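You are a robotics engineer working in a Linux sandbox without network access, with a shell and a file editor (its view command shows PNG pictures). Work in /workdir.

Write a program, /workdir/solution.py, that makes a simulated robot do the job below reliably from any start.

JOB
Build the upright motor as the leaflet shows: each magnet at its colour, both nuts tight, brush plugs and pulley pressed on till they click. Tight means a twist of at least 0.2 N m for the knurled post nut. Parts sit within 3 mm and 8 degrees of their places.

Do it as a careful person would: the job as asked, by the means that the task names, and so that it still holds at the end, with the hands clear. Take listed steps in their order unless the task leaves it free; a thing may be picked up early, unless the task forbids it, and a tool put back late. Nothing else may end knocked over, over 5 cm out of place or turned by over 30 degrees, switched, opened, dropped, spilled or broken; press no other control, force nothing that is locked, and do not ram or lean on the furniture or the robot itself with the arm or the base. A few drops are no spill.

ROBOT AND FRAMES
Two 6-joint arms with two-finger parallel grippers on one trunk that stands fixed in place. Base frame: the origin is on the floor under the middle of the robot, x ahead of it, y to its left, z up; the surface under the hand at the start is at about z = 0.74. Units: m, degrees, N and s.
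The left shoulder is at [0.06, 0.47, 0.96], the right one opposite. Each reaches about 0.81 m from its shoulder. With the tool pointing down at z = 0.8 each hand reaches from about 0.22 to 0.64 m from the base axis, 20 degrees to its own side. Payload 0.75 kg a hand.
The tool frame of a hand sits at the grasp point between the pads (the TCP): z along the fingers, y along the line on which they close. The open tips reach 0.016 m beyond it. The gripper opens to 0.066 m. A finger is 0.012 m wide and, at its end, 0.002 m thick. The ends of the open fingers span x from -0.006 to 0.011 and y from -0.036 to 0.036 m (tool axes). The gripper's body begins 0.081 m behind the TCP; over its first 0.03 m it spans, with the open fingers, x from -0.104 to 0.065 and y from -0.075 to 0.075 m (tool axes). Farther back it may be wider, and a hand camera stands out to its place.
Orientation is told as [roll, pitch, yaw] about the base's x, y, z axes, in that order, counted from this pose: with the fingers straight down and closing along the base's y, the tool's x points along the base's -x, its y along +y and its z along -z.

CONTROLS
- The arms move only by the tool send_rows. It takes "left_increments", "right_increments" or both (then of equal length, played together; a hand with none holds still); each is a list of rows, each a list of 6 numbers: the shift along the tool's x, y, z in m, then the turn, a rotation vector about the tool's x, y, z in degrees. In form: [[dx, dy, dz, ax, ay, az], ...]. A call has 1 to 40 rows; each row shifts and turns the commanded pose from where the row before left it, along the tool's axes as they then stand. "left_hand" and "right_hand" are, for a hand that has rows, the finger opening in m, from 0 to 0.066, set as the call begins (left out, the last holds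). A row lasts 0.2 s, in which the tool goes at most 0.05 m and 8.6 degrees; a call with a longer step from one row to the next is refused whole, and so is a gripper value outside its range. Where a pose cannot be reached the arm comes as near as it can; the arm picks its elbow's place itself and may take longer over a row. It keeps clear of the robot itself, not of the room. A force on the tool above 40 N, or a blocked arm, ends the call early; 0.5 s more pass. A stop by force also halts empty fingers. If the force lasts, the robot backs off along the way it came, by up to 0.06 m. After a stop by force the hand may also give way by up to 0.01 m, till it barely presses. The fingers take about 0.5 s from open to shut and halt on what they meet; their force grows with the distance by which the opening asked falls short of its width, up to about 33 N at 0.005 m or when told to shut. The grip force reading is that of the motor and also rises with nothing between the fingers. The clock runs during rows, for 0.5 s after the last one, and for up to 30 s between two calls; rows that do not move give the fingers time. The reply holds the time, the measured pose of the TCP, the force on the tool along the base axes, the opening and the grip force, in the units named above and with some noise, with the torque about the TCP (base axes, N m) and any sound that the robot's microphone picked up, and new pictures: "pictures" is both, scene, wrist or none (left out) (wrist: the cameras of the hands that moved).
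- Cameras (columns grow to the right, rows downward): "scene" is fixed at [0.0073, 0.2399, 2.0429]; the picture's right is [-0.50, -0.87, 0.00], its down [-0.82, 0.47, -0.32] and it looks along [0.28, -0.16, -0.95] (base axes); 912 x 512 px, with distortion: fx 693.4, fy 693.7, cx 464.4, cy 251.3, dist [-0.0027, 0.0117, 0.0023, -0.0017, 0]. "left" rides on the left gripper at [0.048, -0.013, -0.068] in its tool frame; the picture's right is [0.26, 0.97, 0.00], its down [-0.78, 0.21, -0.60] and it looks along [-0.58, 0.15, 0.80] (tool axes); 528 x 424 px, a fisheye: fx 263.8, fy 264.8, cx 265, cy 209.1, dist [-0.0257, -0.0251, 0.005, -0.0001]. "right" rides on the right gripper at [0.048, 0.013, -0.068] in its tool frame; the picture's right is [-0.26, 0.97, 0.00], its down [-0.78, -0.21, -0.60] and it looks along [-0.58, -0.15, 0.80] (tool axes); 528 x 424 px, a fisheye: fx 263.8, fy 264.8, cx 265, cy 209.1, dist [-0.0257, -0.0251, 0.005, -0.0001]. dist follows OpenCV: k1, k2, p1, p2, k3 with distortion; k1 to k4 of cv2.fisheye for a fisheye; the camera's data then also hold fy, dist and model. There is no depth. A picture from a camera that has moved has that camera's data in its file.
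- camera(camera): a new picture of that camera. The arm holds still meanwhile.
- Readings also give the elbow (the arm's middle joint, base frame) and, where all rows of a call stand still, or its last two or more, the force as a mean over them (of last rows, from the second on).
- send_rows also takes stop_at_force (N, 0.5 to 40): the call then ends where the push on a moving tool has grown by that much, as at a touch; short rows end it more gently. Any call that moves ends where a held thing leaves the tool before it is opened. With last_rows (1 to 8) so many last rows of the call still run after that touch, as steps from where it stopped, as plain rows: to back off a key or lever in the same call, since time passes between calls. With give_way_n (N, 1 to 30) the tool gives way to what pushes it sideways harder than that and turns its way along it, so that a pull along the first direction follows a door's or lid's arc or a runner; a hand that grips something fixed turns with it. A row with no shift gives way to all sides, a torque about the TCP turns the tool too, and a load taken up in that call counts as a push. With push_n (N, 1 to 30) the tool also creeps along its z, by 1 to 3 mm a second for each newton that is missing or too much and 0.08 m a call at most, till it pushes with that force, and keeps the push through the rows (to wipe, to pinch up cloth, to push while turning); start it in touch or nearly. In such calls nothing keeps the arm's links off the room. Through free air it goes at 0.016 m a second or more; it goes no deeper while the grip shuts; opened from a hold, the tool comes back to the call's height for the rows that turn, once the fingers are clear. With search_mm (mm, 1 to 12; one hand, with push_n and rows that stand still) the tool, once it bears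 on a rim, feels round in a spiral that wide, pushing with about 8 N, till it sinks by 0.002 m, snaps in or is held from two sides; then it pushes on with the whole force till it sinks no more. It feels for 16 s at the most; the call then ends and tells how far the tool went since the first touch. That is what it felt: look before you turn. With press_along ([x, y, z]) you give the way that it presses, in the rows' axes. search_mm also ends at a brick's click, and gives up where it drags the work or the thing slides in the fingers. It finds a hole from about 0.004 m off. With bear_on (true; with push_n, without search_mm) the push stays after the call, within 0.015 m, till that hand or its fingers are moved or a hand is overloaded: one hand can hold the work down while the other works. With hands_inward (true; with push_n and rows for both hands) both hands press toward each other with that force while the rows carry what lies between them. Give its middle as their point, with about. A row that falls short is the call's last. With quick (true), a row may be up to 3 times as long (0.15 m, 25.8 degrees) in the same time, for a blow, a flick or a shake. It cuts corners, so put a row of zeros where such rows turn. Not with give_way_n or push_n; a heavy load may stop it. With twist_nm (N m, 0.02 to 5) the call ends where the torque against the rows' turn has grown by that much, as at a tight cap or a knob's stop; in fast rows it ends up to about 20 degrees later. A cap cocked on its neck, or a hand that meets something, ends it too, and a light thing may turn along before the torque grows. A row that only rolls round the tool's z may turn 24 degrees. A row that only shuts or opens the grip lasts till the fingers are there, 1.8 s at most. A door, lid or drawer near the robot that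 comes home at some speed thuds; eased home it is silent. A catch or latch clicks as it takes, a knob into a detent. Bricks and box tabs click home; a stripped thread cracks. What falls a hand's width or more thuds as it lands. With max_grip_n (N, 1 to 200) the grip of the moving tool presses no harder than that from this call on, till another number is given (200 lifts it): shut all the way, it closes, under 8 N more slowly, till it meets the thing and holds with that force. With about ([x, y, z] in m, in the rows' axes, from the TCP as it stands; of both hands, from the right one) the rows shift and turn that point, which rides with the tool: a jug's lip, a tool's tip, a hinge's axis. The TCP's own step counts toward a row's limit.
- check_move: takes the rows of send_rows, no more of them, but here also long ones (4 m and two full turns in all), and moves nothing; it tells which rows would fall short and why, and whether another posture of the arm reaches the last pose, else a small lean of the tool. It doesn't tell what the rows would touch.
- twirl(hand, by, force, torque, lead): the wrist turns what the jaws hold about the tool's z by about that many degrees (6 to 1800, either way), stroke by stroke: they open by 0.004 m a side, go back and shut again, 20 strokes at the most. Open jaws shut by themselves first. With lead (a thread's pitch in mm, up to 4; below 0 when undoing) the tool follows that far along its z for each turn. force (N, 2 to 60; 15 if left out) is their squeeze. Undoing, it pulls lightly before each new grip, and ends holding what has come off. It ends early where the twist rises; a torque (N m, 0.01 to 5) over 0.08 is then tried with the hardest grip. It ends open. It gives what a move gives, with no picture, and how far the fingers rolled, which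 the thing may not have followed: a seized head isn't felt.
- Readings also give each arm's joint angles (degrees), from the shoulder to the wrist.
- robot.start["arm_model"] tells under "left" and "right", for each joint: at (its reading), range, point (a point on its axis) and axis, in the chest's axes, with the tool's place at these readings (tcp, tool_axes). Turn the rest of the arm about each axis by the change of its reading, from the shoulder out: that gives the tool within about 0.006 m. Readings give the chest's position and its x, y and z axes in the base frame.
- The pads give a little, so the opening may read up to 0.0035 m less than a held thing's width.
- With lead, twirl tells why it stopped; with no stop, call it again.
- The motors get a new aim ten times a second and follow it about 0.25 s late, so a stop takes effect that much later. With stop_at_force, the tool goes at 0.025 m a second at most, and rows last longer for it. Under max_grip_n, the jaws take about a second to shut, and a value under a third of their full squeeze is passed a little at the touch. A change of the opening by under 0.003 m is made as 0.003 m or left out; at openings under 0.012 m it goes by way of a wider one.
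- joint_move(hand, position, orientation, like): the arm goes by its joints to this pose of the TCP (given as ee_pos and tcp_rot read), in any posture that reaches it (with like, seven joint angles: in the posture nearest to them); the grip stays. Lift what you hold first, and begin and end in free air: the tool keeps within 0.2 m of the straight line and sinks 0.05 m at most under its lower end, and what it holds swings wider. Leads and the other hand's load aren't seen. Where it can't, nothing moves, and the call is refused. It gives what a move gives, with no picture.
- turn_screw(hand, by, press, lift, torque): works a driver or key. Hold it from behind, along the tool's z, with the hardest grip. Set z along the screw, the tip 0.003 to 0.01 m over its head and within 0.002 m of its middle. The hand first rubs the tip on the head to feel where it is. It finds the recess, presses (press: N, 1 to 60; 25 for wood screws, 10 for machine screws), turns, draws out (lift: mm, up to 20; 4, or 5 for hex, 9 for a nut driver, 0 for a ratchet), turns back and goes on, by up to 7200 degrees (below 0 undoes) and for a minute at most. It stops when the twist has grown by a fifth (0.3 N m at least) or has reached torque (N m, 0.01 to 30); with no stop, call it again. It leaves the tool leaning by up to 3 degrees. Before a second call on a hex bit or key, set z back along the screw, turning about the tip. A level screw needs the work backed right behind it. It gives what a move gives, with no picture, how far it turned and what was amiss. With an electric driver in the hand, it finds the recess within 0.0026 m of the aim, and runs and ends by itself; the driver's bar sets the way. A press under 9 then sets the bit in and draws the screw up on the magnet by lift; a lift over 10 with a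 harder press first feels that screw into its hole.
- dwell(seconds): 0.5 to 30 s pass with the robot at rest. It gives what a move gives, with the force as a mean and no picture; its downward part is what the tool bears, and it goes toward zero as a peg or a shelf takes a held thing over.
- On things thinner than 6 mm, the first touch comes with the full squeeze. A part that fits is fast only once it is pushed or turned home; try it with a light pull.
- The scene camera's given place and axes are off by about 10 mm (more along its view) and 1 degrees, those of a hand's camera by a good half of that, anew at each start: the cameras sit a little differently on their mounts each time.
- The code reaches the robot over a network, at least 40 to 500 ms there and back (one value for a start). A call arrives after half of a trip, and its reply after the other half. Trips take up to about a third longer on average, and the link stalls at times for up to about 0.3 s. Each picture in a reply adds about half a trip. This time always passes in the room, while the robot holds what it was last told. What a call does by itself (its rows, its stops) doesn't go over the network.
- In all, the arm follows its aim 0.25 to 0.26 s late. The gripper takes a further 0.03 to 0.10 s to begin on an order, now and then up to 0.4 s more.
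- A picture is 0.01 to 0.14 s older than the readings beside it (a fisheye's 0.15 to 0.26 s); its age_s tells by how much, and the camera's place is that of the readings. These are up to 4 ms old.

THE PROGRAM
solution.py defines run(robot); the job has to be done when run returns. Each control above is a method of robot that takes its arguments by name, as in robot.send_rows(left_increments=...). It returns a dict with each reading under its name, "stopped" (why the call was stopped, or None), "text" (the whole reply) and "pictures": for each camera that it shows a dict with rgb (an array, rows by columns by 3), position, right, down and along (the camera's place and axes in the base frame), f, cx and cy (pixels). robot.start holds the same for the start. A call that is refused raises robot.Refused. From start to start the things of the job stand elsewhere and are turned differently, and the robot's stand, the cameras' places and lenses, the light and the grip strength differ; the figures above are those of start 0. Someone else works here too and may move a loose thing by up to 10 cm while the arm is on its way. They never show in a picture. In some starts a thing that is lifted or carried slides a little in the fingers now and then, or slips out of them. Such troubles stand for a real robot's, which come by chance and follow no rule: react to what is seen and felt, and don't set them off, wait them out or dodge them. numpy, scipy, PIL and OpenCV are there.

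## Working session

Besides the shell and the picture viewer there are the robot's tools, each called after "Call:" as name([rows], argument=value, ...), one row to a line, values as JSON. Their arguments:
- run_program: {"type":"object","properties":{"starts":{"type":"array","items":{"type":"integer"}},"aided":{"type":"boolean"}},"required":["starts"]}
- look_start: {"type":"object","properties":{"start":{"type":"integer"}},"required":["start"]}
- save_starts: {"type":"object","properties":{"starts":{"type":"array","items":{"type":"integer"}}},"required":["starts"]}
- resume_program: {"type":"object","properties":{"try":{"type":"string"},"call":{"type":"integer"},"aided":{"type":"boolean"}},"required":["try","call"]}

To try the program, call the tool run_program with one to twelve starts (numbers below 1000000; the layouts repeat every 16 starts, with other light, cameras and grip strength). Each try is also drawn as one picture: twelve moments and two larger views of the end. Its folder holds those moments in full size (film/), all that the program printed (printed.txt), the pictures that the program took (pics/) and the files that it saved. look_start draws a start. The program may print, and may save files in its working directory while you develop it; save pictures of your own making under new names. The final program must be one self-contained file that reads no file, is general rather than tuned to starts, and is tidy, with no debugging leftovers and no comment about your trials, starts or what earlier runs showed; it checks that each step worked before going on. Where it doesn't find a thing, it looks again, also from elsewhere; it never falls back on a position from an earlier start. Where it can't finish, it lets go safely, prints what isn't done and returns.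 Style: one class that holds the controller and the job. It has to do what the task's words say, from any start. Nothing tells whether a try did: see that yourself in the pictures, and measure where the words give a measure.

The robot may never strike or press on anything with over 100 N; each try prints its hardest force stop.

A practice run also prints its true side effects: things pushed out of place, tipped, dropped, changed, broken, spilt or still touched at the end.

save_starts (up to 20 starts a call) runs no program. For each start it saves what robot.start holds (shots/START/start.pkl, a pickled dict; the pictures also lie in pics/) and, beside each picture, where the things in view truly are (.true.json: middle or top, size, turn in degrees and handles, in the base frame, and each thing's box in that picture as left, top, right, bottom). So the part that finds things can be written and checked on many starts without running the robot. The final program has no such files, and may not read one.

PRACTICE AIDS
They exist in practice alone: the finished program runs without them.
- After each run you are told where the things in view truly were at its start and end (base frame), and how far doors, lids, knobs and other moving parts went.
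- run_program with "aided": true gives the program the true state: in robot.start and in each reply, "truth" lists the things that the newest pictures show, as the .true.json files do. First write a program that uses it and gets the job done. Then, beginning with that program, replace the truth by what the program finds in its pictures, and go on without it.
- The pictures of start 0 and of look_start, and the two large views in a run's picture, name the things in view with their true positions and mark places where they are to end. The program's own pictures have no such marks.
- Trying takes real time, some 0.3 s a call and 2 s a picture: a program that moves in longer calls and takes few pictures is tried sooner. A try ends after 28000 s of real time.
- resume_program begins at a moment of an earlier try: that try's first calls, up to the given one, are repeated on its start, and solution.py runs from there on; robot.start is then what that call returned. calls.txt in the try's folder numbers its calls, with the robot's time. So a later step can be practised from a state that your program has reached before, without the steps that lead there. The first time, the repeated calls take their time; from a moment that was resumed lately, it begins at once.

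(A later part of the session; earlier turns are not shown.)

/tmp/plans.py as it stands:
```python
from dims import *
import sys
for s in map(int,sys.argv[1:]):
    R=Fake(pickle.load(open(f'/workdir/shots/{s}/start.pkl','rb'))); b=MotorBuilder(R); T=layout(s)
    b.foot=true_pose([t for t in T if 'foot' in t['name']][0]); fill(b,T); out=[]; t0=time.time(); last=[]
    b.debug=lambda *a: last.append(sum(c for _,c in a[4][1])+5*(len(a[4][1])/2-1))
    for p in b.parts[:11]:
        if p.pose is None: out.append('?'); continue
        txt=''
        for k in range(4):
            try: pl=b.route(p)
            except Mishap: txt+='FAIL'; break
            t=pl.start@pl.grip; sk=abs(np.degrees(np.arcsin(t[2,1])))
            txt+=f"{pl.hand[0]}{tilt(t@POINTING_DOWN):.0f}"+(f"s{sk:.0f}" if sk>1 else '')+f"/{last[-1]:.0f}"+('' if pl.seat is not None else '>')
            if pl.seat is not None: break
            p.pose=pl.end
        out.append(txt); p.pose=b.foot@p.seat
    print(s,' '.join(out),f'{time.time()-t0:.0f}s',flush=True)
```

```bash
cd /workdir && cat solution.py; ls runs | tail -8; cat runs/029*/printed.txt | head -70; cat dev/calls.py dev/fake.py dev/plans.py
```

```text
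import sys, traceback
sys.path.insert(0, '/workdir/dev')
from rig import *
from motor import *
def run(robot):
    b,R=resume(robot,'028_start19',261); h='left'; nut=b.parts['left nut']; nut.fitted=True; nut.pose=b.foot@nut.seat
    out=open('exp.txt','w')
    def D(tag):
        b.look(h); print(tag,'cmd %.1f q5 %.1f tq %.2f w %.1f'%(b.aims(h)[5],b.angles(h)[5],np.dot(b.reply[h+'_torque'],b.reading(h)[:3,2]),b.opening(h)),apply(invert(b.foot)@b.tool(h),[0,0,16]).round(1),np.round(b.reply[h+'_wrist_force']),[t[2] for t in seen_truth(b,'nut','foot')],file=out,flush=True)
    def tq(): return round(float(np.dot(b.reply[h+'_torque'],b.reading(h)[:3,2])),2)
    try:
        D('start'); print(seen_truth(b,'nut','foot'))
        print(b.roll(h,280,14,wait=7,opening=0,max_grip_n=7,twist_nm=0.06)); D('light')
        for trial,(press,sign) in enumerate(((0,1),(0,1),(0,-1),(0,-1),(6,1),(6,1))):
            b.wind_back(h,nut); aims=b.aims(h)
            b.roll(h,-15*sign-aims[5],23)
            for _ in range(2):
                off=apply(b.tool(h),[0,0,16])-apply(b.nut_stance(h,nut,88.5)@turn('z',b.angles(h)[5])@shift(-2),[0,0,16])
                b.send(h,[b.steer(h,b.aims(h),np.array([0,0,16]),-.7*off)],rest=2)
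            D(f'open {trial}')
            b.squeeze(h,0,max_grip_n=200); q=b.aims(h)
            if press: b.send(h,[b.loaded(h,q,FINGERTIP,press)],rest=2)
            D('shut')
            for k in range(10):
                b.roll(h,3.99*sign,2); t=tq(); D(f' step {t}')
            b.send(h,[np.r_[q[:5],b.angles(h)[5]]]); b.squeeze(h,NUT_OPENING); D('released')
            b.refit_motor(b.look(h))
    except Exception: traceback.print_exc(file=sys.stdout)
    finally: R.save()
027_start39
027_start45
027_start58
028_start0
028_start1
028_start13
028_start19
029_start19
[('knur', [449, 107, 830], 49.0), ('moto', [450, 61, 786], -89.0)]
stopped in row 27 (left hand): the torque grew by the amount asked; the commanded pose is now the measured one
"""calls.py RUN a z: readings per call; tip in the foot frame"""
from dims import *
L=log_of(sys.argv[1]); a,z=int(sys.argv[2]),int(sys.argv[3]); b=builder(sys.argv[1],a)
for n in range(a,z+1):
    l=L[n]; r=l['r']; kw=l['kw']; b.reply=r; h='left' if 'left_increments' in kw else 'right'
    opts={k.replace(h+'_',''):round(v,3) if isinstance(v,float) else v for k,v in kw.items() if 'incr' not in k}; T=invert(b.foot)@b.tool(h)
    print(n,h[0],len(kw[h+'_increments']),opts,'tip',apply(T,FINGERTIP).round(1),'lean %.0f'%tilt(T@POINTING_DOWN),'q',b.angles(h).round().astype(int),'w %.1f'%b.opening(h),'F',np.round(r[h+'_wrist_force']).astype(int),(r['stopped'] or '')[11:60],r.get('heard') or '')
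"""kinematic stand-in for the robot, to catch Python errors: ./py dev/fake.py START"""
from rig import *
import motor as m, sys, runpy, tempfile
class Ideal:
    class Refused(Exception): pass
    def __init__(s,n):
        s.start=pickle.load(open(f'/workdir/shots/{n}/start.pkl','rb')); s.start['truth']=layout(n); s.b=m.MotorBuilder(s); s.pose={h:s.b.reading(h) for h in m.HANDS}; s.w={h:.066 for h in m.HANDS}; s.t=0; s.n=0; s.twists=0; s.width=0
    def send_rows(s,**k):
        r=dict(s.start); r['stopped']=None; r['text']='x'; s.n+=1
        for h in m.HANDS:
            rows=k.get(h+'_increments')
            if rows is not None:
                assert 1<=len(rows)<=40,len(rows); s.t+=.2*len(rows)+.8
                for row in rows:
                    row=np.array(row,float); assert m.length(row[:3])<=.05 and (m.length(row[3:])<=8.6 or (not row[:5].any() and abs(row[5])<=24)),row
                    s.pose[h]=s.pose[h]@m.from_six(row*[1e3,1e3,1e3,1,1,1])
                    if m.length(m.apply(s.pose[h],[0,0,-m.WRIST_TO_TCP])-s.b.arms[h].shoulder)>602: print('REACH',s.n)
                    q=m.joints(s.b.arms[h].shoulder,s.pose[h])
                    if abs(q[5])>178 or q[4]<10 or q[4]>125 or abs(q[3])>170: print('JOINT',s.n,q)
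            if h+'_hand' in k: assert 0<=k[h+'_hand']<=.066; s.w[h]=k[h+'_hand'] or s.width/1e3
            r[h+'_ee_pos']=s.pose[h][:3,3]/1e3; r[h+'_tcp_rot']=m.Rotation.from_matrix((s.pose[h]@m.POINTING_DOWN)[:3,:3]).as_euler('xyz',degrees=True); r[h+'_gripper_width']=s.w[h]
        if 'twist_nm' in k:
            s.twists+=1
            if s.twists%3==0 or k['twist_nm']>.2: r['stopped']='the torque grew'
        r['time_s']=s.t
        if s.click: r['heard']='snap'; s.click=False
        return r
    click=False
if __name__=='__main__':
    n=int(sys.argv[1]); foot=true_pose([t for t in layout(n) if 'foot' in t['name']][0])
    ok=lambda pose:m.Record(pose=pose,support=.9,seen=200.)
    m.fit=lambda views,body,pose,*a,**k:ok(k.get('prior') if k.get('prior') is not None else pose); m.search=lambda views,body,poses,*a,**k:[poses[len(poses)//2]]; m.spot_foot=lambda *a:ok(foot)
    m.locate_camera=lambda picture,nominal,opening:nominal
    R=Ideal(n); B=m.MotorBuilder
    B.spot_parts=lambda b,*a:fill(b,layout(n))
    def hook(name,f):
        old=getattr(B,name); setattr(B,name,lambda b,*a,**k:(f(b,*a),old(b,*a,**k))[1])
    hook('pick',lambda b,p,plan:setattr(R,'width',plan.width-1)); hook('press',lambda b,*a:setattr(R,'click',True))
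    os.chdir(tempfile.mkdtemp()); Logged.save=lambda s:None; import rig; rig.overlay=lambda *a,**k:np.zeros((8,8,3),np.uint8)
    runpy.run_path('/workdir/dev/wrapper.py')['run'](R); print('calls',R.n,'time',round(R.t),os.getcwd())
from dims import *
import sys
for s in map(int,sys.argv[1:]):
    b=blank(pickle.load(open(f'/workdir/shots/{s}/start.pkl','rb'))); T=layout(s)
    b.foot=true_pose([t for t in T if 'foot' in t['name']][0]); fill(b,T); out=[]; t0=time.time(); last=[]
    b.debug=lambda *a: last.append(sum(c for _,c in a[4][1])+5*(len(a[4][1])/2-1))
    for p in list(b.parts.values())[:11]:
        if p.pose is None: out.append('?'); continue
        txt=''
        for k in range(4):
            try: pl=b.plan_carry(p)
            except RuntimeError: txt+='FAIL'; break
            t=pl.start@pl.grip; sk=abs(np.degrees(np.arcsin(t[2,1])))
            txt+=f"{pl.hand[0]}{tilt(t@POINTING_DOWN):.0f}"+(f"s{sk:.0f}" if sk>1 else '')+f"/{last[-1]:.0f}"+('' if pl.seat is not None else '>')
            if pl.seat is not None: break
            p.pose=pl.end
        out.append(txt); p.pose=b.foot@p.seat; p.fitted=True
    print(s,' '.join(out),f'{time.time()-t0:.0f}s',flush=True)
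```

```bash
cd /workdir && grep -v "neighbour\|calibrate\|spotted" runs/028_start19/debug.txt | cut -c1-170 | sed -n 1,400p | grep -n "peck\|DONE\|MISHAP\|route\|press\|tight\|centred\|loaded\|stopped\|heard" | cut -c1-175
```

```text
3:46 route ring [('l', 0.0), ('l', 0.2)] 5.0 5.0 58
13:63 peck 23.04 [0. 0.] [ 0.15 -0.02 -4.85] [-0.4, -0.1, 0.8]
19:68 DONE ring t=222 [('steel yok', [450, 60, 770], 107.0, 0), ('brown bea', [568, 235, 744], -121.0, 0), ('motor foo', [450, 60, 786], -90.0, 0)]
20:68 route red magnet [('l', 3.1), ('l', 4.5)] 30.0 30.05 37.4
32:89 peck 46.01 [0. 0.] [ 0.67 -0.05 -5.49] [1.1, -0.6, 1.7]
34:91 peck 22.81 [0. 0.] [-0.02  0.69 -5.03] [0.7, -0.4, 3.2]
40:96 DONE red magnet t=291 [('red magne', [450, 78, 776], 90.0, 0), ('blue magn', [432, 161, 759], -71.0, 0), ('motor foo', [450, 60, 786], -90.0, 0)]
41:96 route blue magnet [('l', 0.2), ('l', 3.2)] 10.0 10.01 37.4
53:112 peck 46.08 [0. 0.] [ 0.08 -0.6  -5.49] [0.4, -0.5, 1.8]
55:114 peck 22.88 [0. 0.] [-0.23  0.37 -5.99] [0.2, -0.9, 1.2]
61:119 DONE blue magnet t=344 [('red magne', [450, 78, 776], 90.0, 0), ('blue magn', [449, 42, 776], -90.0, 0), ('motor foo', [450, 60, 786], -90.0, 0)]
62:119 route armature [('l', 0.2), ('l', 0.4)] 10.0 10.03 36
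72:137 peck 42.59 [0. 0.] [ 1.06 -3.25 -0.8 ] [3.0, -1.5, 3.9]
73:138 peck 42.59 [0. 0.] [-2.02 -1.31 -0.36] [-0.2, 0.0, 6.8]
74:139 peck 42.59 [0.  0.3] [-1.2   0.82 -5.49] [-0.2, -1.8, 0.2]
76:141 peck 23.19 [0. 0.] [ 0.44 -0.88  0.35] [-0.2, -0.6, 8.5]
77:142 peck 23.19 [0.  0.3] [ 0.85 -0.47  0.25] [0.7, -1.0, 9.3]
78:143 peck 23.19 [-0.3  0.3] [ 0.17  2.79 -7.43] [1.5, -0.7, 0.1]
84:148 DONE armature t=418 [('copper ar', [450, 60, 804], -153.0, 0), ('motor foo', [450, 60, 786], -90.0, 0)]
85:148 route collar [('l', 0.1), ('l', 2.2)] 10.0 9.99 15
97:166 peck 112.81 [0. 0.] [-0.25  0.07 -3.54] [1.0, -1.2, 2.8]
99:168 peck 99.81 [0. 0.] [ 0.02 -0.54 -4.92] [0.8, -0.4, 2.2]
105:173 DONE collar t=478 [('white thr', [450, 60, 810], -6.0, 0), ('motor foo', [450, 60, 786], -90.0, 0)]
106:173 route bridge [('l', 1.1), ('l', 0.6)] 10.0 10.01 28
118:191 peck 112.52 [0. 0.] [ 0.65  0.41 -3.92] [0.8, -0.6, 2.0]
120:193 peck 99.52 [0. 0.] [-0.17 -0.08 -5.64] [1.2, -2.0, 2.2]
122:195 peck 92.02 [0. 0.] [ 0.05 -0.36 -3.74] [0.7, -0.6, 2.1]
128:200 DONE bridge t=543 [('brown bea', [450, 60, 819], 90.0, 0), ('motor foo', [450, 60, 786], -90.0, 0)]
129:200 route left nut [('l', 1.4), ('l', 1.5)] 20.0 19.99 24.2
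139:219 peck 92.16 [0. 0.] [ 0.48  0.12 -3.7 ] [-0.9, 0.1, 6.5]
146:232 centred 1 [-0.44 -0.1   1.88]
149:236 centred 1 [ 0.51  1.12 -0.51]
152:240 centred 1 [-0.02  1.49 -1.12]
155:244 centred 1 [ 0.78  1.33 -0.29]
158:248 centred 1 [ 0.51  0.04 -1.16]
161:252 centred 1 [ 0.91 -0.16 -1.03]
164:256 centred 1 [ 0.26  0.52 -1.12]
167:260 centred 1 [ 0.14  0.13 -1.21]
170:262 stopped stopped in row 26 (left hand): the torque grew by the amount asked; the commanded pose is now the measured one
171:265 centred 1 [ 1.38  0.38 -0.32]
174:273 loaded 23.7 [-1.29 47.2  87.3 ] [2.1, -1.3, 15.8]
175:274 tightened 23.4 19.98 -0.39 [-0.35 47.89 83.57]
176:279 centred 1 [ 0.26 -0.91  1.43]
177:280 stopped stopped in row 10 (left hand): the torque grew by the amount asked; the commanded pose is now the measured one
178:289 centred 3 [ 0.8   2.51 -1.37]
181:296 loaded 23.4 [-0.36 47.02 88.69] [1.5, -1.2, 17.1]
182:297 tightened 23.4 20.74 -0.26 [-0.44 47.65 83.64]
183:302 centred 1 [-0.1  -0.27  0.87]
184:303 stopped stopped in row 15 (left hand): the torque grew by the amount asked; the commanded pose is now the measured one
185:312 centred 3 [ 1.58 -2.07 -0.55]
188:318 loaded 23.7 [-0.19 46.91 88.  ] [-4.3, 3.6, 15.0]
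189:319 tightened 23.7 20.95 -0.18 [-0.04 47.73 83.28]
190:324 centred 1 [-0.09  0.64  0.23]
191:325 stopped stopped in row 16 (left hand): the torque grew by the amount asked; the commanded pose is now the measured one
192:330 centred 2 [-0.64 -0.76 -0.05]
195:336 loaded 23.9 [-0.42 47.   88.93] [-3.9, 4.4, 14.3]
196:337 tightened 23.8 20.53 -0.21 [ 0.05 47.94 83.71]
197:346 centred 3 [-1.29  0.11 -1.01]
198:347 stopped stopped in row 15 (left hand): the held thing left the tool; the commanded pose is now the measured one
199:356 centred 3 [ 2.01  1.54 -0.39]
203:362 loaded 23.7 [-0.47 46.66 88.35] [0.9, -1.0, 15.8]
204:363 tightened 23.9 20.38 -0.35 [-0.65 47.9  83.4 ]
205:374 centred 3 [-2.23 -0.   -1.09]
206:375 stopped stopped in row 13 (left hand): the torque grew by the amount asked; the commanded pose is now the measured one
207:382 centred 3 [-0.09  0.18 -1.06]
210:389 loaded 23.7 [-0.81 46.88 87.9 ] [-3.7, 2.9, 15.5]
211:390 tightened 23.7 19.96 -0.23 [-0.32 47.25 83.41]
212:399 centred 3 [-1.34 -0.38 -1.02]
213:400 stopped stopped in row 10 (left hand): the torque grew by the amount asked; the commanded pose is now the measured one
214:409 centred 3 [-1.39  1.78 -1.67]
217:416 loaded 23.4 [-0.66 46.78 87.84] [2.2, -1.2, 16.7]
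218:417 tightened 23.3 20.28 -0.2 [-0.65 47.44 83.1 ]
219:422 centred 1 [ 0.07 -0.76  1.7 ]
220:423 stopped stopped in row 15 (left hand): the held thing left the tool; the commanded pose is now the measured one
221:432 centred 3 [-1.9  -6.19 -0.17]
231:438 MISHAP the left nut was out of sight
233:445 centred 1 [-1.32  0.48  0.76]
236:447 stopped stopped in row 17 (left hand): the torque grew by the amount asked; the commanded pose is now the measured one
237:456 centred 3 [-0.63 -0.27 -1.97]
240:462 loaded 23.4 [ 0.07 46.46 88.07] [1.6, -2.1, 15.9]
241:463 tightened 23.4 20.68 -0.14 [-0.3  46.82 83.22]
242:468 centred 1 [ 0.39  0.4  -0.38]
243:469 stopped stopped in row 16 (left hand): the torque grew by the amount asked; the commanded pose is now the measured one
244:474 centred 2 [-1.18  0.37 -1.55]
247:481 loaded 23.4 [-0.5  46.81 88.09] [-3.4, 3.5, 13.6]
248:482 tightened 23.4 20.31 -0.2 [-0.28 47.85 83.03]
249:487 centred 1 [ 0.    1.03 -0.14]
250:488 stopped stopped in row 12 (left hand): the torque grew by the amount asked; the commanded pose is now the measured one
251:491 centred 1 [-0.85  0.38 -0.94]
254:497 loaded 23.7 [ 0.54 46.25 88.23] [-0.7, 1.2, 14.6]
255:498 stopped stopped in row 10 (left hand): the torque grew by the amount asked; the commanded pose is now the measured one
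256:499 tightened 23.5 -3.16 -0.06 [ 0.26 46.29 86.34]
259:504 DONE left nut t=1250 [('knurled p', [470, 120, 829], 133.0, 0), ('knurled p', [337, -56, 746], -14.0, 0), ('motor foo', [470, 74, 786], -91.0, 0)]
260:504 route right nut [('l', 0.3), ('l', 1.3)] 15.0 15.0 24.2
262:507 MISHAP the right nut is not where it was
263:518 route right nut [('l', 1.3), ('l', 1.9)] 25.0 25.0 24.2
273:537 peck 92.04 [0. 0.] [ 0.23 -0.23 -2.83] [-0.3, 0.0, 6.6]
280:553 centred 1 [-1.5   0.16  1.11]
283:559 centred 2 [-0.51  0.58  0.9 ]
286:563 centred 1 [-0.31 -0.42 -1.29]
289:567 centred 1 [-0.25 -0.66  1.42]
292:575 centred 3 [ 1.17 -0.02  0.77]
295:579 centred 1 [ 1.43  0.6  -1.17]
298:583 centred 1 [1.5  0.49 0.46]
301:591 centred 3 [ 0.28  1.4  -0.48]
304:597 centred 2 [0.71 0.56 0.32]
307:599 stopped stopped in row 8 (left hand): the torque grew by the amount asked; the commanded pose is now the measured one
308:604 centred 2 [ 0.57 -0.93 -0.73]
311:611 loaded 23.7 [ -0.53 -45.14  88.78] [3.1, -3.1, 12.8]
312:612 tightened 23.4 20.46 -0.39 [ -0.54 -43.39  85.48]
313:623 centred 3 [0.36 0.03 2.03]
314:624 stopped stopped in row 23 (left hand): the torque grew by the amount asked; the commanded pose is now the measured one
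315:631 centred 3 [-0.74 -0.57 -1.7 ]
318:639 loaded 23.4 [ -0.28 -45.14  88.13] [1.9, -0.5, 14.9]
319:640 tightened 23.9 20.4 -0.35 [ -0.1  -43.95  84.39]
320:645 centred 1 [ 0.25 -0.41  1.11]
321:646 stopped stopped in row 14 (left hand): the held thing left the tool; the commanded pose is now the measured one
322:655 centred 3 [-0.01  1.3  -3.01]
325:663 loaded 23.9 [ -0.78 -44.73  86.37] [5.0, -4.6, 14.5]
326:664 tightened 23.4 20.27 -0.33 [  0.13 -44.23  84.26]
327:669 centred 1 [0.1  1.57 1.12]
328:670 stopped stopped in row 17 (left hand): the torque grew by the amount asked; the commanded pose is now the measured one
329:673 centred 1 [-0.07 -0.92  1.1 ]
333:682 loaded 23.7 [ -0.51 -45.31  88.43] [-3.5, 3.0, 10.8]
334:683 stopped stopped in row 8 (left hand): the torque grew by the amount asked; the commanded pose is now the measured one
335:684 tightened 23.5 -5.95 0.13 [ -0.7  -44.97  87.27]
338:689 DONE right nut t=1740 [('knurled p', [469, 117, 829], 130.0, 0), ('knurled p', [463, 25, 829], -112.0, 0), ('motor foo', [466, 71, 786], -94.0, 0)]
339:689 route left plug [('r', 2.5), ('r', 2.1), ('r', 2.0), ('r', 4.2)] 21.48 20.0 5.1
347:708 route left plug [('r', 2.0), ('r', 4.2)] 40.0 50.0 13
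362:732 peck 83.13 [0. 0.] [1.73 1.69 0.87] [-1.4, -3.4, 5.3]
363:733 peck 83.13 [0. 0.] [-1.63  0.97  0.7 ] [-5.2, -6.0, 7.0]
364:734 peck 83.13 [0. 0.] [ 0.57 -0.55 -0.72] [-2.1, -5.2, 5.5]
365:735 peck 83.13 [0.  0.6] [1.35 0.64 0.52] [-3.0, -4.4, 7.1]
366:736 peck 83.13 [-0.3  0.3] [-0.15  0.43  0.5 ] [-2.8, -5.3, 7.5]
367:737 peck 83.13 [-0.6 -0.9] [-2.01 -0.42  0.5 ] [-4.8, -7.2, 6.5]
368:738 peck 83.13 [-0.3 -0.9] [-0.58 -1.08 -0.23] [-1.6, -4.7, 7.0]
369:739 peck 83.13 [0.  1.2] [1.24 1.06 0.48] [-2.0, -3.9, 7.1]
370:740 peck 83.13 [0.  1.5] [1.26 1.61 0.5 ] [0.2, -3.1, 7.0]
377:749 peck 83.13 [0. 0.] [ 1.02 -0.48 -0.52] [-0.8, -2.7, 6.2]
378:750 peck 83.13 [-0.3  0.3] [ 1.24 -1.04 -0.24] [-2.3, -4.8, 6.1]
379:751 peck 83.13 [-0.3  0.3] [ 1.57 -1.03  0.09] [-1.8, -3.5, 8.3]
380:752 peck 83.13 [-0.3  0.3] [ 0.53 -1.7  -6.52] [-2.7, -2.5, 2.9]
384:755 heard snap
392:762 DONE left plug t=1931 [('black bru', [466, 85, 822], -138.0, 0), ('black bru', [470, -67, 746], -77.0, 90), ('motor foo', [465, 71, 786], -93.0, 0)]
393:762 route right plug [('r', 0.9), ('r', 0.2), ('l', 3.8), ('l', 2.8)] 10.0 10.0 13
```

```bash
cd /workdir && cut -c1-120 runs/029_start19/exp.txt | sed -n 1,60p; sed -n '/route right plug/,$p' runs/028_start19/debug.txt | grep -v "neighbour" | cut -c1-150 | tail -60
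```

```text
start cmd -140.0 q5 -139.3 tq 0.11 w 36.1 [-1.6 47.2 89.2] [ 2. -2. -1.] [49.0, -89.0]
light cmd 112.5 q5 112.0 tq 0.12 w 23.7 [ 2.  49.7 89.1] [-2.  4.  0.] [173.0, -89.0]
open 0 cmd -15.1 q5 -15.5 tq -0.08 w 35.6 [ 1.9 44.4 88.1] [ 2. -2.  1.] [173.0, -89.0]
shut cmd -15.1 q5 -15.6 tq 0.07 w 23.4 [ 2.9 45.5 88.2] [ 3. -3.  3.] [172.0, -89.0]
 step -0.31 cmd -11.1 q5 -12.0 tq -0.24 w 23.4 [ 2.8 45.2 88.2] [-0.  0.  0.] [169.0, -89.0]
 step -0.37 cmd -7.1 q5 -8.0 tq -0.32 w 23.4 [ 2.7 45.  88.2] [-0.  2.  1.] [165.0, -89.0]
 step -0.42 cmd -3.1 q5 -4.1 tq -0.29 w 23.5 [ 2.2 44.7 87.9] [ 4. -3.  3.] [161.0, -89.0]
 step -0.43 cmd 0.9 q5 -0.1 tq -0.32 w 23.7 [ 2.  44.3 87.9] [ 3. -2.  2.] [160.0, -89.0]
 step -0.35 cmd 4.9 q5 3.7 tq -0.26 w 23.8 [ 1.9 44.  88.1] [-3.  2.  0.] [160.0, -89.0]
 step -0.3 cmd 8.9 q5 7.7 tq -0.25 w 23.9 [ 1.6 43.7 88.2] [-4.  3. -0.] [159.0, -89.0]
 step -0.33 cmd 12.9 q5 11.6 tq -0.26 w 23.8 [ 1.7 43.2 87.8] [ 4. -4.  3.] [159.0, -89.0]
 step -0.24 cmd 16.9 q5 16.0 tq -0.20 w 23.7 [ 0.9 43.3 88. ] [ 4. -3.  2.] [159.0, -89.0]
 step -0.18 cmd 20.9 q5 20.0 tq -0.20 w 23.5 [ 0.7 43.  87.9] [ 2. -2.  0.] [159.0, -89.0]
 step -0.21 cmd 24.9 q5 23.7 tq -0.21 w 23.1 [ 0.8 42.1 87.9] [ 3. -3.  1.] [159.0, -89.0]
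released cmd 23.7 q5 23.4 tq 0.03 w 36.1 [ 0.3 44.  88.1] [-4.  4.  0.] [159.0, -89.0]
open 1 cmd -15.1 q5 -15.7 tq -0.02 w 36.1 [ 1.5 44.8 89.1] [-0.  1.  0.] [159.0, -89.0]
shut cmd -15.1 q5 -15.7 tq 0.00 w 23.7 [ 1.9 45.2 89. ] [ 3. -2.  3.] [159.0, -89.0]
 step -0.2 cmd -11.1 q5 -12.1 tq -0.17 w 23.5 [ 2.  45.1 89.2] [ 2. -2.  0.] [159.0, -89.0]
 step -0.24 cmd -7.1 q5 -8.1 tq -0.18 w 23.4 [ 2.5 44.5 89.2] [ 2. -3.  2.] [159.0, -89.0]
 step -0.4 cmd -3.1 q5 -4.1 tq -0.31 w 23.3 [ 2.2 44.2 89.2] [ 1. -3.  0.] [158.0, -89.0]
 step -0.46 cmd 0.9 q5 -0.3 tq -0.33 w 23.5 [ 2.3 43.9 89.3] [-5.  3.  0.] [158.0, -89.0]
 step -0.37 cmd 4.9 q5 4.0 tq -0.33 w 23.7 [ 2.1 43.8 89.2] [-2.  0. -0.] [157.0, -89.0]
 step -0.37 cmd 8.9 q5 7.5 tq -0.24 w 23.8 [ 1.8 43.6 89.1] [-4.  2. -0.] [157.0, -89.0]
 step -0.32 cmd 12.9 q5 12.0 tq -0.25 w 23.9 [ 1.6 43.6 89. ] [ 6. -6.  4.] [157.0, -89.0]
 step -0.2 cmd 16.9 q5 16.0 tq -0.16 w 23.8 [ 1.5 43.7 89. ] [ 1. -2.  1.] [157.0, -89.0]
 step -0.26 cmd 20.9 q5 19.8 tq -0.20 w 23.5 [ 1.6 43.2 89. ] [ 2. -3.  1.] [157.0, -89.0]
 step -0.24 cmd 24.9 q5 23.8 tq -0.19 w 23.4 [ 1.3 43.2 89. ] [ 2. -2.  2.] [157.0, -89.0]
released cmd 23.8 q5 23.7 tq 0.08 w 36.4 [ 2.1 43.5 88.8] [ 1. -2.  1.] [157.0, -89.0]
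open 2 cmd 15.0 q5 14.5 tq -0.07 w 36.4 [ 2.2 43.8 89. ] [ 2. -3.  1.] [157.0, -89.0]
shut cmd 15.0 q5 14.5 tq -0.05 w 23.8 [ 2.  43.4 88.9] [ 2. -2.  4.] [157.0, -89.0]
 step 0.34 cmd 11.0 q5 11.3 tq 0.19 w 23.9 [ 2.4 43.2 89. ] [ 2. -2.  2.] [157.0, -89.0]
 step 0.23 cmd 7.0 q5 7.1 tq 0.16 w 23.8 [ 2.3 43.7 88.9] [ 2. -2.  2.] [157.0, -89.0]
 step 0.25 cmd 3.0 q5 3.3 tq 0.15 w 23.7 [ 2.7 43.7 88.9] [ 5. -5.  3.] [158.0, -89.0]
 step 0.16 cmd -1.0 q5 -1.1 tq 0.13 w 23.5 [ 2.8 44.  88.9] [ 2. -2.  1.] [158.0, -89.0]
 step 0.26 cmd -5.0 q5 -4.7 tq 0.22 w 23.3 [ 2.9 44.2 88.8] [ 1. -1.  1.] [158.0, -89.0]
 step 0.42 cmd -9.0 q5 -8.7 tq 0.25 w 23.4 [ 3.4 44.  89.1] [-0.  2.  0.] [159.0, -89.0]
 step 0.41 cmd -13.0 q5 -12.6 tq 0.26 w 23.4 [ 3.4 44.4 89. ] [ 6. -5.  4.] [161.0, -89.0]
 step 0.35 cmd -17.0 q5 -16.4 tq 0.22 w 23.4 [ 3.5 44.5 89. ] [-5.  6. -1.] [165.0, -89.0]
 step 0.27 cmd -21.0 q5 -20.5 tq 0.21 w 23.4 [ 3.5 44.8 88.8] [ 3. -3.  4.] [169.0, -89.0]
 step 0.2 cmd -25.0 q5 -24.7 tq 0.16 w 23.4 [ 3.6 45.2 88.8] [ 5. -5.  5.] [173.0, -89.0]
released cmd -24.7 q5 -25.0 tq 0.05 w 36.4 [ 2.4 45.8 89.1] [-5.  5. -0.] [174.0, -89.0]
open 3 cmd 15.0 q5 14.5 tq 0.01 w 36.4 [ 1.4 44.5 90. ] [-4.  3.  0.] [174.0, -89.0]
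shut cmd 15.0 q5 14.5 tq -0.03 w 23.5 [ 1.3 43.9 89.7] [ 3. -3.  6.] [173.0, -89.0]
 step 0.19 cmd 11.0 q5 11.1 tq 0.15 w 23.4 [ 1.6 43.6 89.7] [-2.  1.  2.] [175.0, -89.0]
 step 0.14 cmd 7.0 q5 7.1 tq 0.11 w 23.4 [ 1.8 43.7 89.7] [-3.  2.  2.] [179.0, -89.0]
 step 0.12 cmd 3.0 q5 3.2 tq 0.11 w 23.4 [ 2.3 44.  89.6] [-1.  2.  3.] [-177.0, -89.0]
 step 0.08 cmd -1.0 q5 -0.9 tq 0.09 w 23.4 [ 2.6 44.2 89.6] [-1.  2.  2.] [-173.0, -89.0]
 step 0.08 cmd -5.0 q5 -4.9 tq 0.11 w 23.4 [ 2.7 44.3 89.6] [0. 1. 2.] [-169.0, -89.0]
 step 0.09 cmd -9.0 q5 -8.7 tq 0.14 w 23.4 [ 2.8 44.5 89.6] [ 2. -3.  5.] [-166.0, -89.0]
 step 0.07 cmd -13.0 q5 -13.0 tq 0.10 w 23.4 [ 2.8 44.7 89.9] [-1.  1.  2.] [-161.0, -89.0]
 step 0.12 cmd -17.0 q5 -16.7 tq 0.05 w 23.4 [ 2.9 44.9 89.9] [-0.  3.  3.] [-158.0, -89.0]
 step 0.07 cmd -21.0 q5 -20.9 tq 0.11 w 23.4 [ 3.  45.1 89.9] [-0.  0.  3.] [-154.0, -89.0]
 step 0.09 cmd -25.0 q5 -24.9 tq 0.12 w 23.4 [ 2.7 45.3 89.8] [ 4. -3.  4.] [-150.0, -89.0]
released cmd -24.9 q5 -25.0 tq -0.00 w 36.4 [ 2.3 45.3 90. ] [-3.  2. -1.] [-150.0, -89.0]
open 4 cmd -15.1 q5 -15.5 tq 0.07 w 36.4 [ 2.8 44.3 89.3] [-4.  3.  1.] [-150.0, -89.0]
shut cmd -15.1 q5 -15.6 tq 0.03 w 23.8 [ 3.3 44.7 89.2] [ 4. -3. 11.] [-150.0, -89.0]
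 step -0.1 cmd -11.1 q5 -12.1 tq -0.10 w 23.8 [ 3.2 44.6 89.3] [ 3. -4. 11.] [-154.0, -89.0]
 step -0.11 cmd -7.1 q5 -7.9 tq -0.13 w 23.8 [ 3.1 44.3 89.3] [-4.  5.  7.] [-158.0, -89.0]
 step -0.1 cmd -3.1 q5 -4.0 tq -0.10 w 23.8 [ 2.9 44.1 89.3] [-5.  4.  6.] [-162.0, -89.0]
 step -0.14 cmd 0.9 q5 0.1 tq -0.08 w 23.8 [ 2.8 43.9 89.3] [-4.  3.  7.] [-166.0, -89.0]
776 set down [-0.09  1.03 -1.11 -0.07  0.21 -0.34]
778 route right plug [('l', 3.7), ('l', 2.8)] 50.0 40.0 13
783 rest sup 0.88 n 116 right plug [ 0.14 12.91 -3.8   0.81 -0.   -0.  ]
787 rest sup 0.85 n 93 right plug [ 0.63 -0.19 -0.92  0.18  0.   -0.  ]
790 unsettled [-0.09  1.46 -2.19 -0.33 -0.16 -0.  ]
790 at grasp [-0.04  1.37 -2.2  -0.33 -0.16 -0.  ]
791 shut 11.4 29.2
793 held sup 0.77 n 63 [-1.62  0.21 -0.05  0.25 -1.17  0.12] loose [-1.57  0.02 -1.98] slide 1.66
798 held sup 0.95 n 58 [-0.19  0.39  3.72  0.52 -3.25  0.09] loose [-0.3   0.53  5.32] slide -3.86
798 foot sup 0.83 n 33 [-0.17 -1.54  0.1   0.    0.   -0.2 ]
798 host sup 0.91 n 48 bridge [-0.48  0.3   0.06  0.    0.   -0.43]
800 held sup 0.95 n 58 [ 0.01  0.03  0.05  0.02  0.09 -0.01] loose [-0.05  0.15  1.88] slide -1.14
800 foot sup 0.77 n 28 [-0.16 -1.58  0.14  0.    0.   -0.15]
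800 host sup 0.90 n 51 bridge [-0.94  0.24  0.06  0.    0.   -0.52]
801 peck 82.94 [0. 0.] [ 0.04  0.61 -5.04] [1.7, -1.0, 2.9]
802 lower 64.64 [-0.07 -0.85 -0.37] [-1.0, -0.1, 2.3]
803 held sup 0.97 n 43 [-0.25  0.    0.03 -0.05 -3.07 -0.06] loose [-0.19  0.07  1.05] slide -0.89
803 bedded [-0.77  1.05 -2.21 -0.14 -3.4   0.3 ]
806 foot sup 0.89 n 118 [-0.29 -1.56  0.19  0.    0.01 -0.13]
806 placed sup 0.83 n 85 [-0.12  0.24  0.86  1.22 -0.53 -0.  ]
809 foot sup 0.84 n 165 [ 0.02  1.04 -0.09  0.   -0.    0.24]
809 placed sup 0.86 n 70 [ 0.1  -0.11 -1.09  0.02  1.74 -0.  ]
814 press 5 [  0.33 -17.05  99.12] [1.4, -2.2, 14.8]
815 press 10 [ -0.32 -16.74  98.87] [-3.5, 4.3, 15.7]
816 press 15 [ -0.32 -16.64  98.97] [0.0, 0.5, 22.9]
817 press 20 [ -0.33 -16.44  99.07] [-2.6, 1.0, 26.0]
818 press 25 [ -0.35 -16.21  99.05] [-0.2, -0.8, 31.4]
819 press 30 [ -0.25 -15.91  99.36] [5.4, -6.3, 38.9]
820 stopped stopped in row 3 (left hand): the force on the tool passed its limit at 42 N (the readings are from after the stop); the commanded pose is
820 heard snap
824 foot sup 0.86 n 223 [ 0.09 -0.19  0.03 -0.    0.    0.01]
824 placed sup 0.75 n 77 [ 0.    0.01 -1.67  0.63  2.39  0.  ]
824 DONE right plug t=2087 [('black bru', [466, 85, 822], -138.0, 0), ('black bru', [464, 57, 822], -165.0, 0), ('motor foo', [465, 71, 786], -93.0, 0
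824 route pulley [('l', 2.3), ('l', 1.8)] 35.0 35.0 28
827 rest sup 0.90 n 165 pulley [ 2.57  0.37  0.08 -0.    0.    0.  ]
831 rest sup 0.83 n 162 pulley [ 0.36  0.15 -0.03 -0.    0.    0.  ]
832 at grasp [-0.92 -0.75 -1.29  0.19 -0.13 -0.25]
833 shut 26.7 30.3
835 held sup 0.82 n 145 [-0.89  0.12  0.11  0.11  0.23 -0.29] loose [-0.95  0.2   0.97] slide 0.99
841 held sup 0.77 n 143 [-0.02  0.02  0.1  -0.07  0.06  0.27] loose [-0.06  0.06  0.64] slide 0.02
841 foot sup 0.92 n 42 [-0.16 -0.38 -0.09 -0.   -0.    0.13]
841 host sup 0.76 n 140 armature [-0.08 -0.04  0.06  0.33  0.07 -0.  ]
844 held sup 0.79 n 141 [ 0.   -0.02  0.07  0.04 -0.06 -0.1 ] loose [-0.02  0.03  0.5 ] slide -0.01
844 foot sup 0.87 n 44 [ 0.22 -0.72 -0.09  0.   -0.   -0.19]
844 host sup 0.69 n 122 armature [-0.07 -0.01  0.06  1.02  0.17 -0.  ]
846 held sup 0.81 n 141 [-0.01  0.    0.05 -0.01 -0.07  0.04] loose [-0.03  0.04  0.34] slide 0.01
846 foot sup 0.90 n 43 [-0.21 -0.22 -0.12 -0.   -0.    0.2 ]
846 host sup 0.78 n 124 armature [-0.02 -0.05  0.04  0.16 -0.1   0.  ]
847 peck 112.58 [0. 0.] [ 0.4  -0.6  -5.81] [1.4, -0.5, 2.2]
848 lower 97.58 [ 0.32 -0.87  3.93] [-0.4, -0.4, 4.4]
849 held sup 0.81 n 141 [-0.01 -0.06  0.02  0.03 -0.13 -0.12] loose [-0.01 -0.05  0.1 ] slide 0.0
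849 bedded [ 1.26 -0.15  1.83  0.12 -0.81  0.23]
850 press 5 [  0.72  -1.48 102.75] [2.1, -1.3, 10.3]
851 press 10 [  0.2   -1.42 102.82] [-1.6, 1.0, 15.5]
852 press 15 [  0.08  -1.23 102.81] [-0.2, -0.6, 18.9]
853 heard snap
853 press 20 [ -0.39  -0.74 101.96] [1.7, -2.0, 21.8]
857 foot sup 0.85 n 60 [ 0.33 -0.61 -0.06  0.   -0.   -0.22]
857 placed sup 0.79 n 161 [-0.04 -0.41  0.3   0.58  0.32  0.  ]
857 DONE pulley t=2160 [('yellow dr', [465, 71, 846], -31.0, 0), ('motor foo', [465, 71, 786], -93.0, 0)]
```

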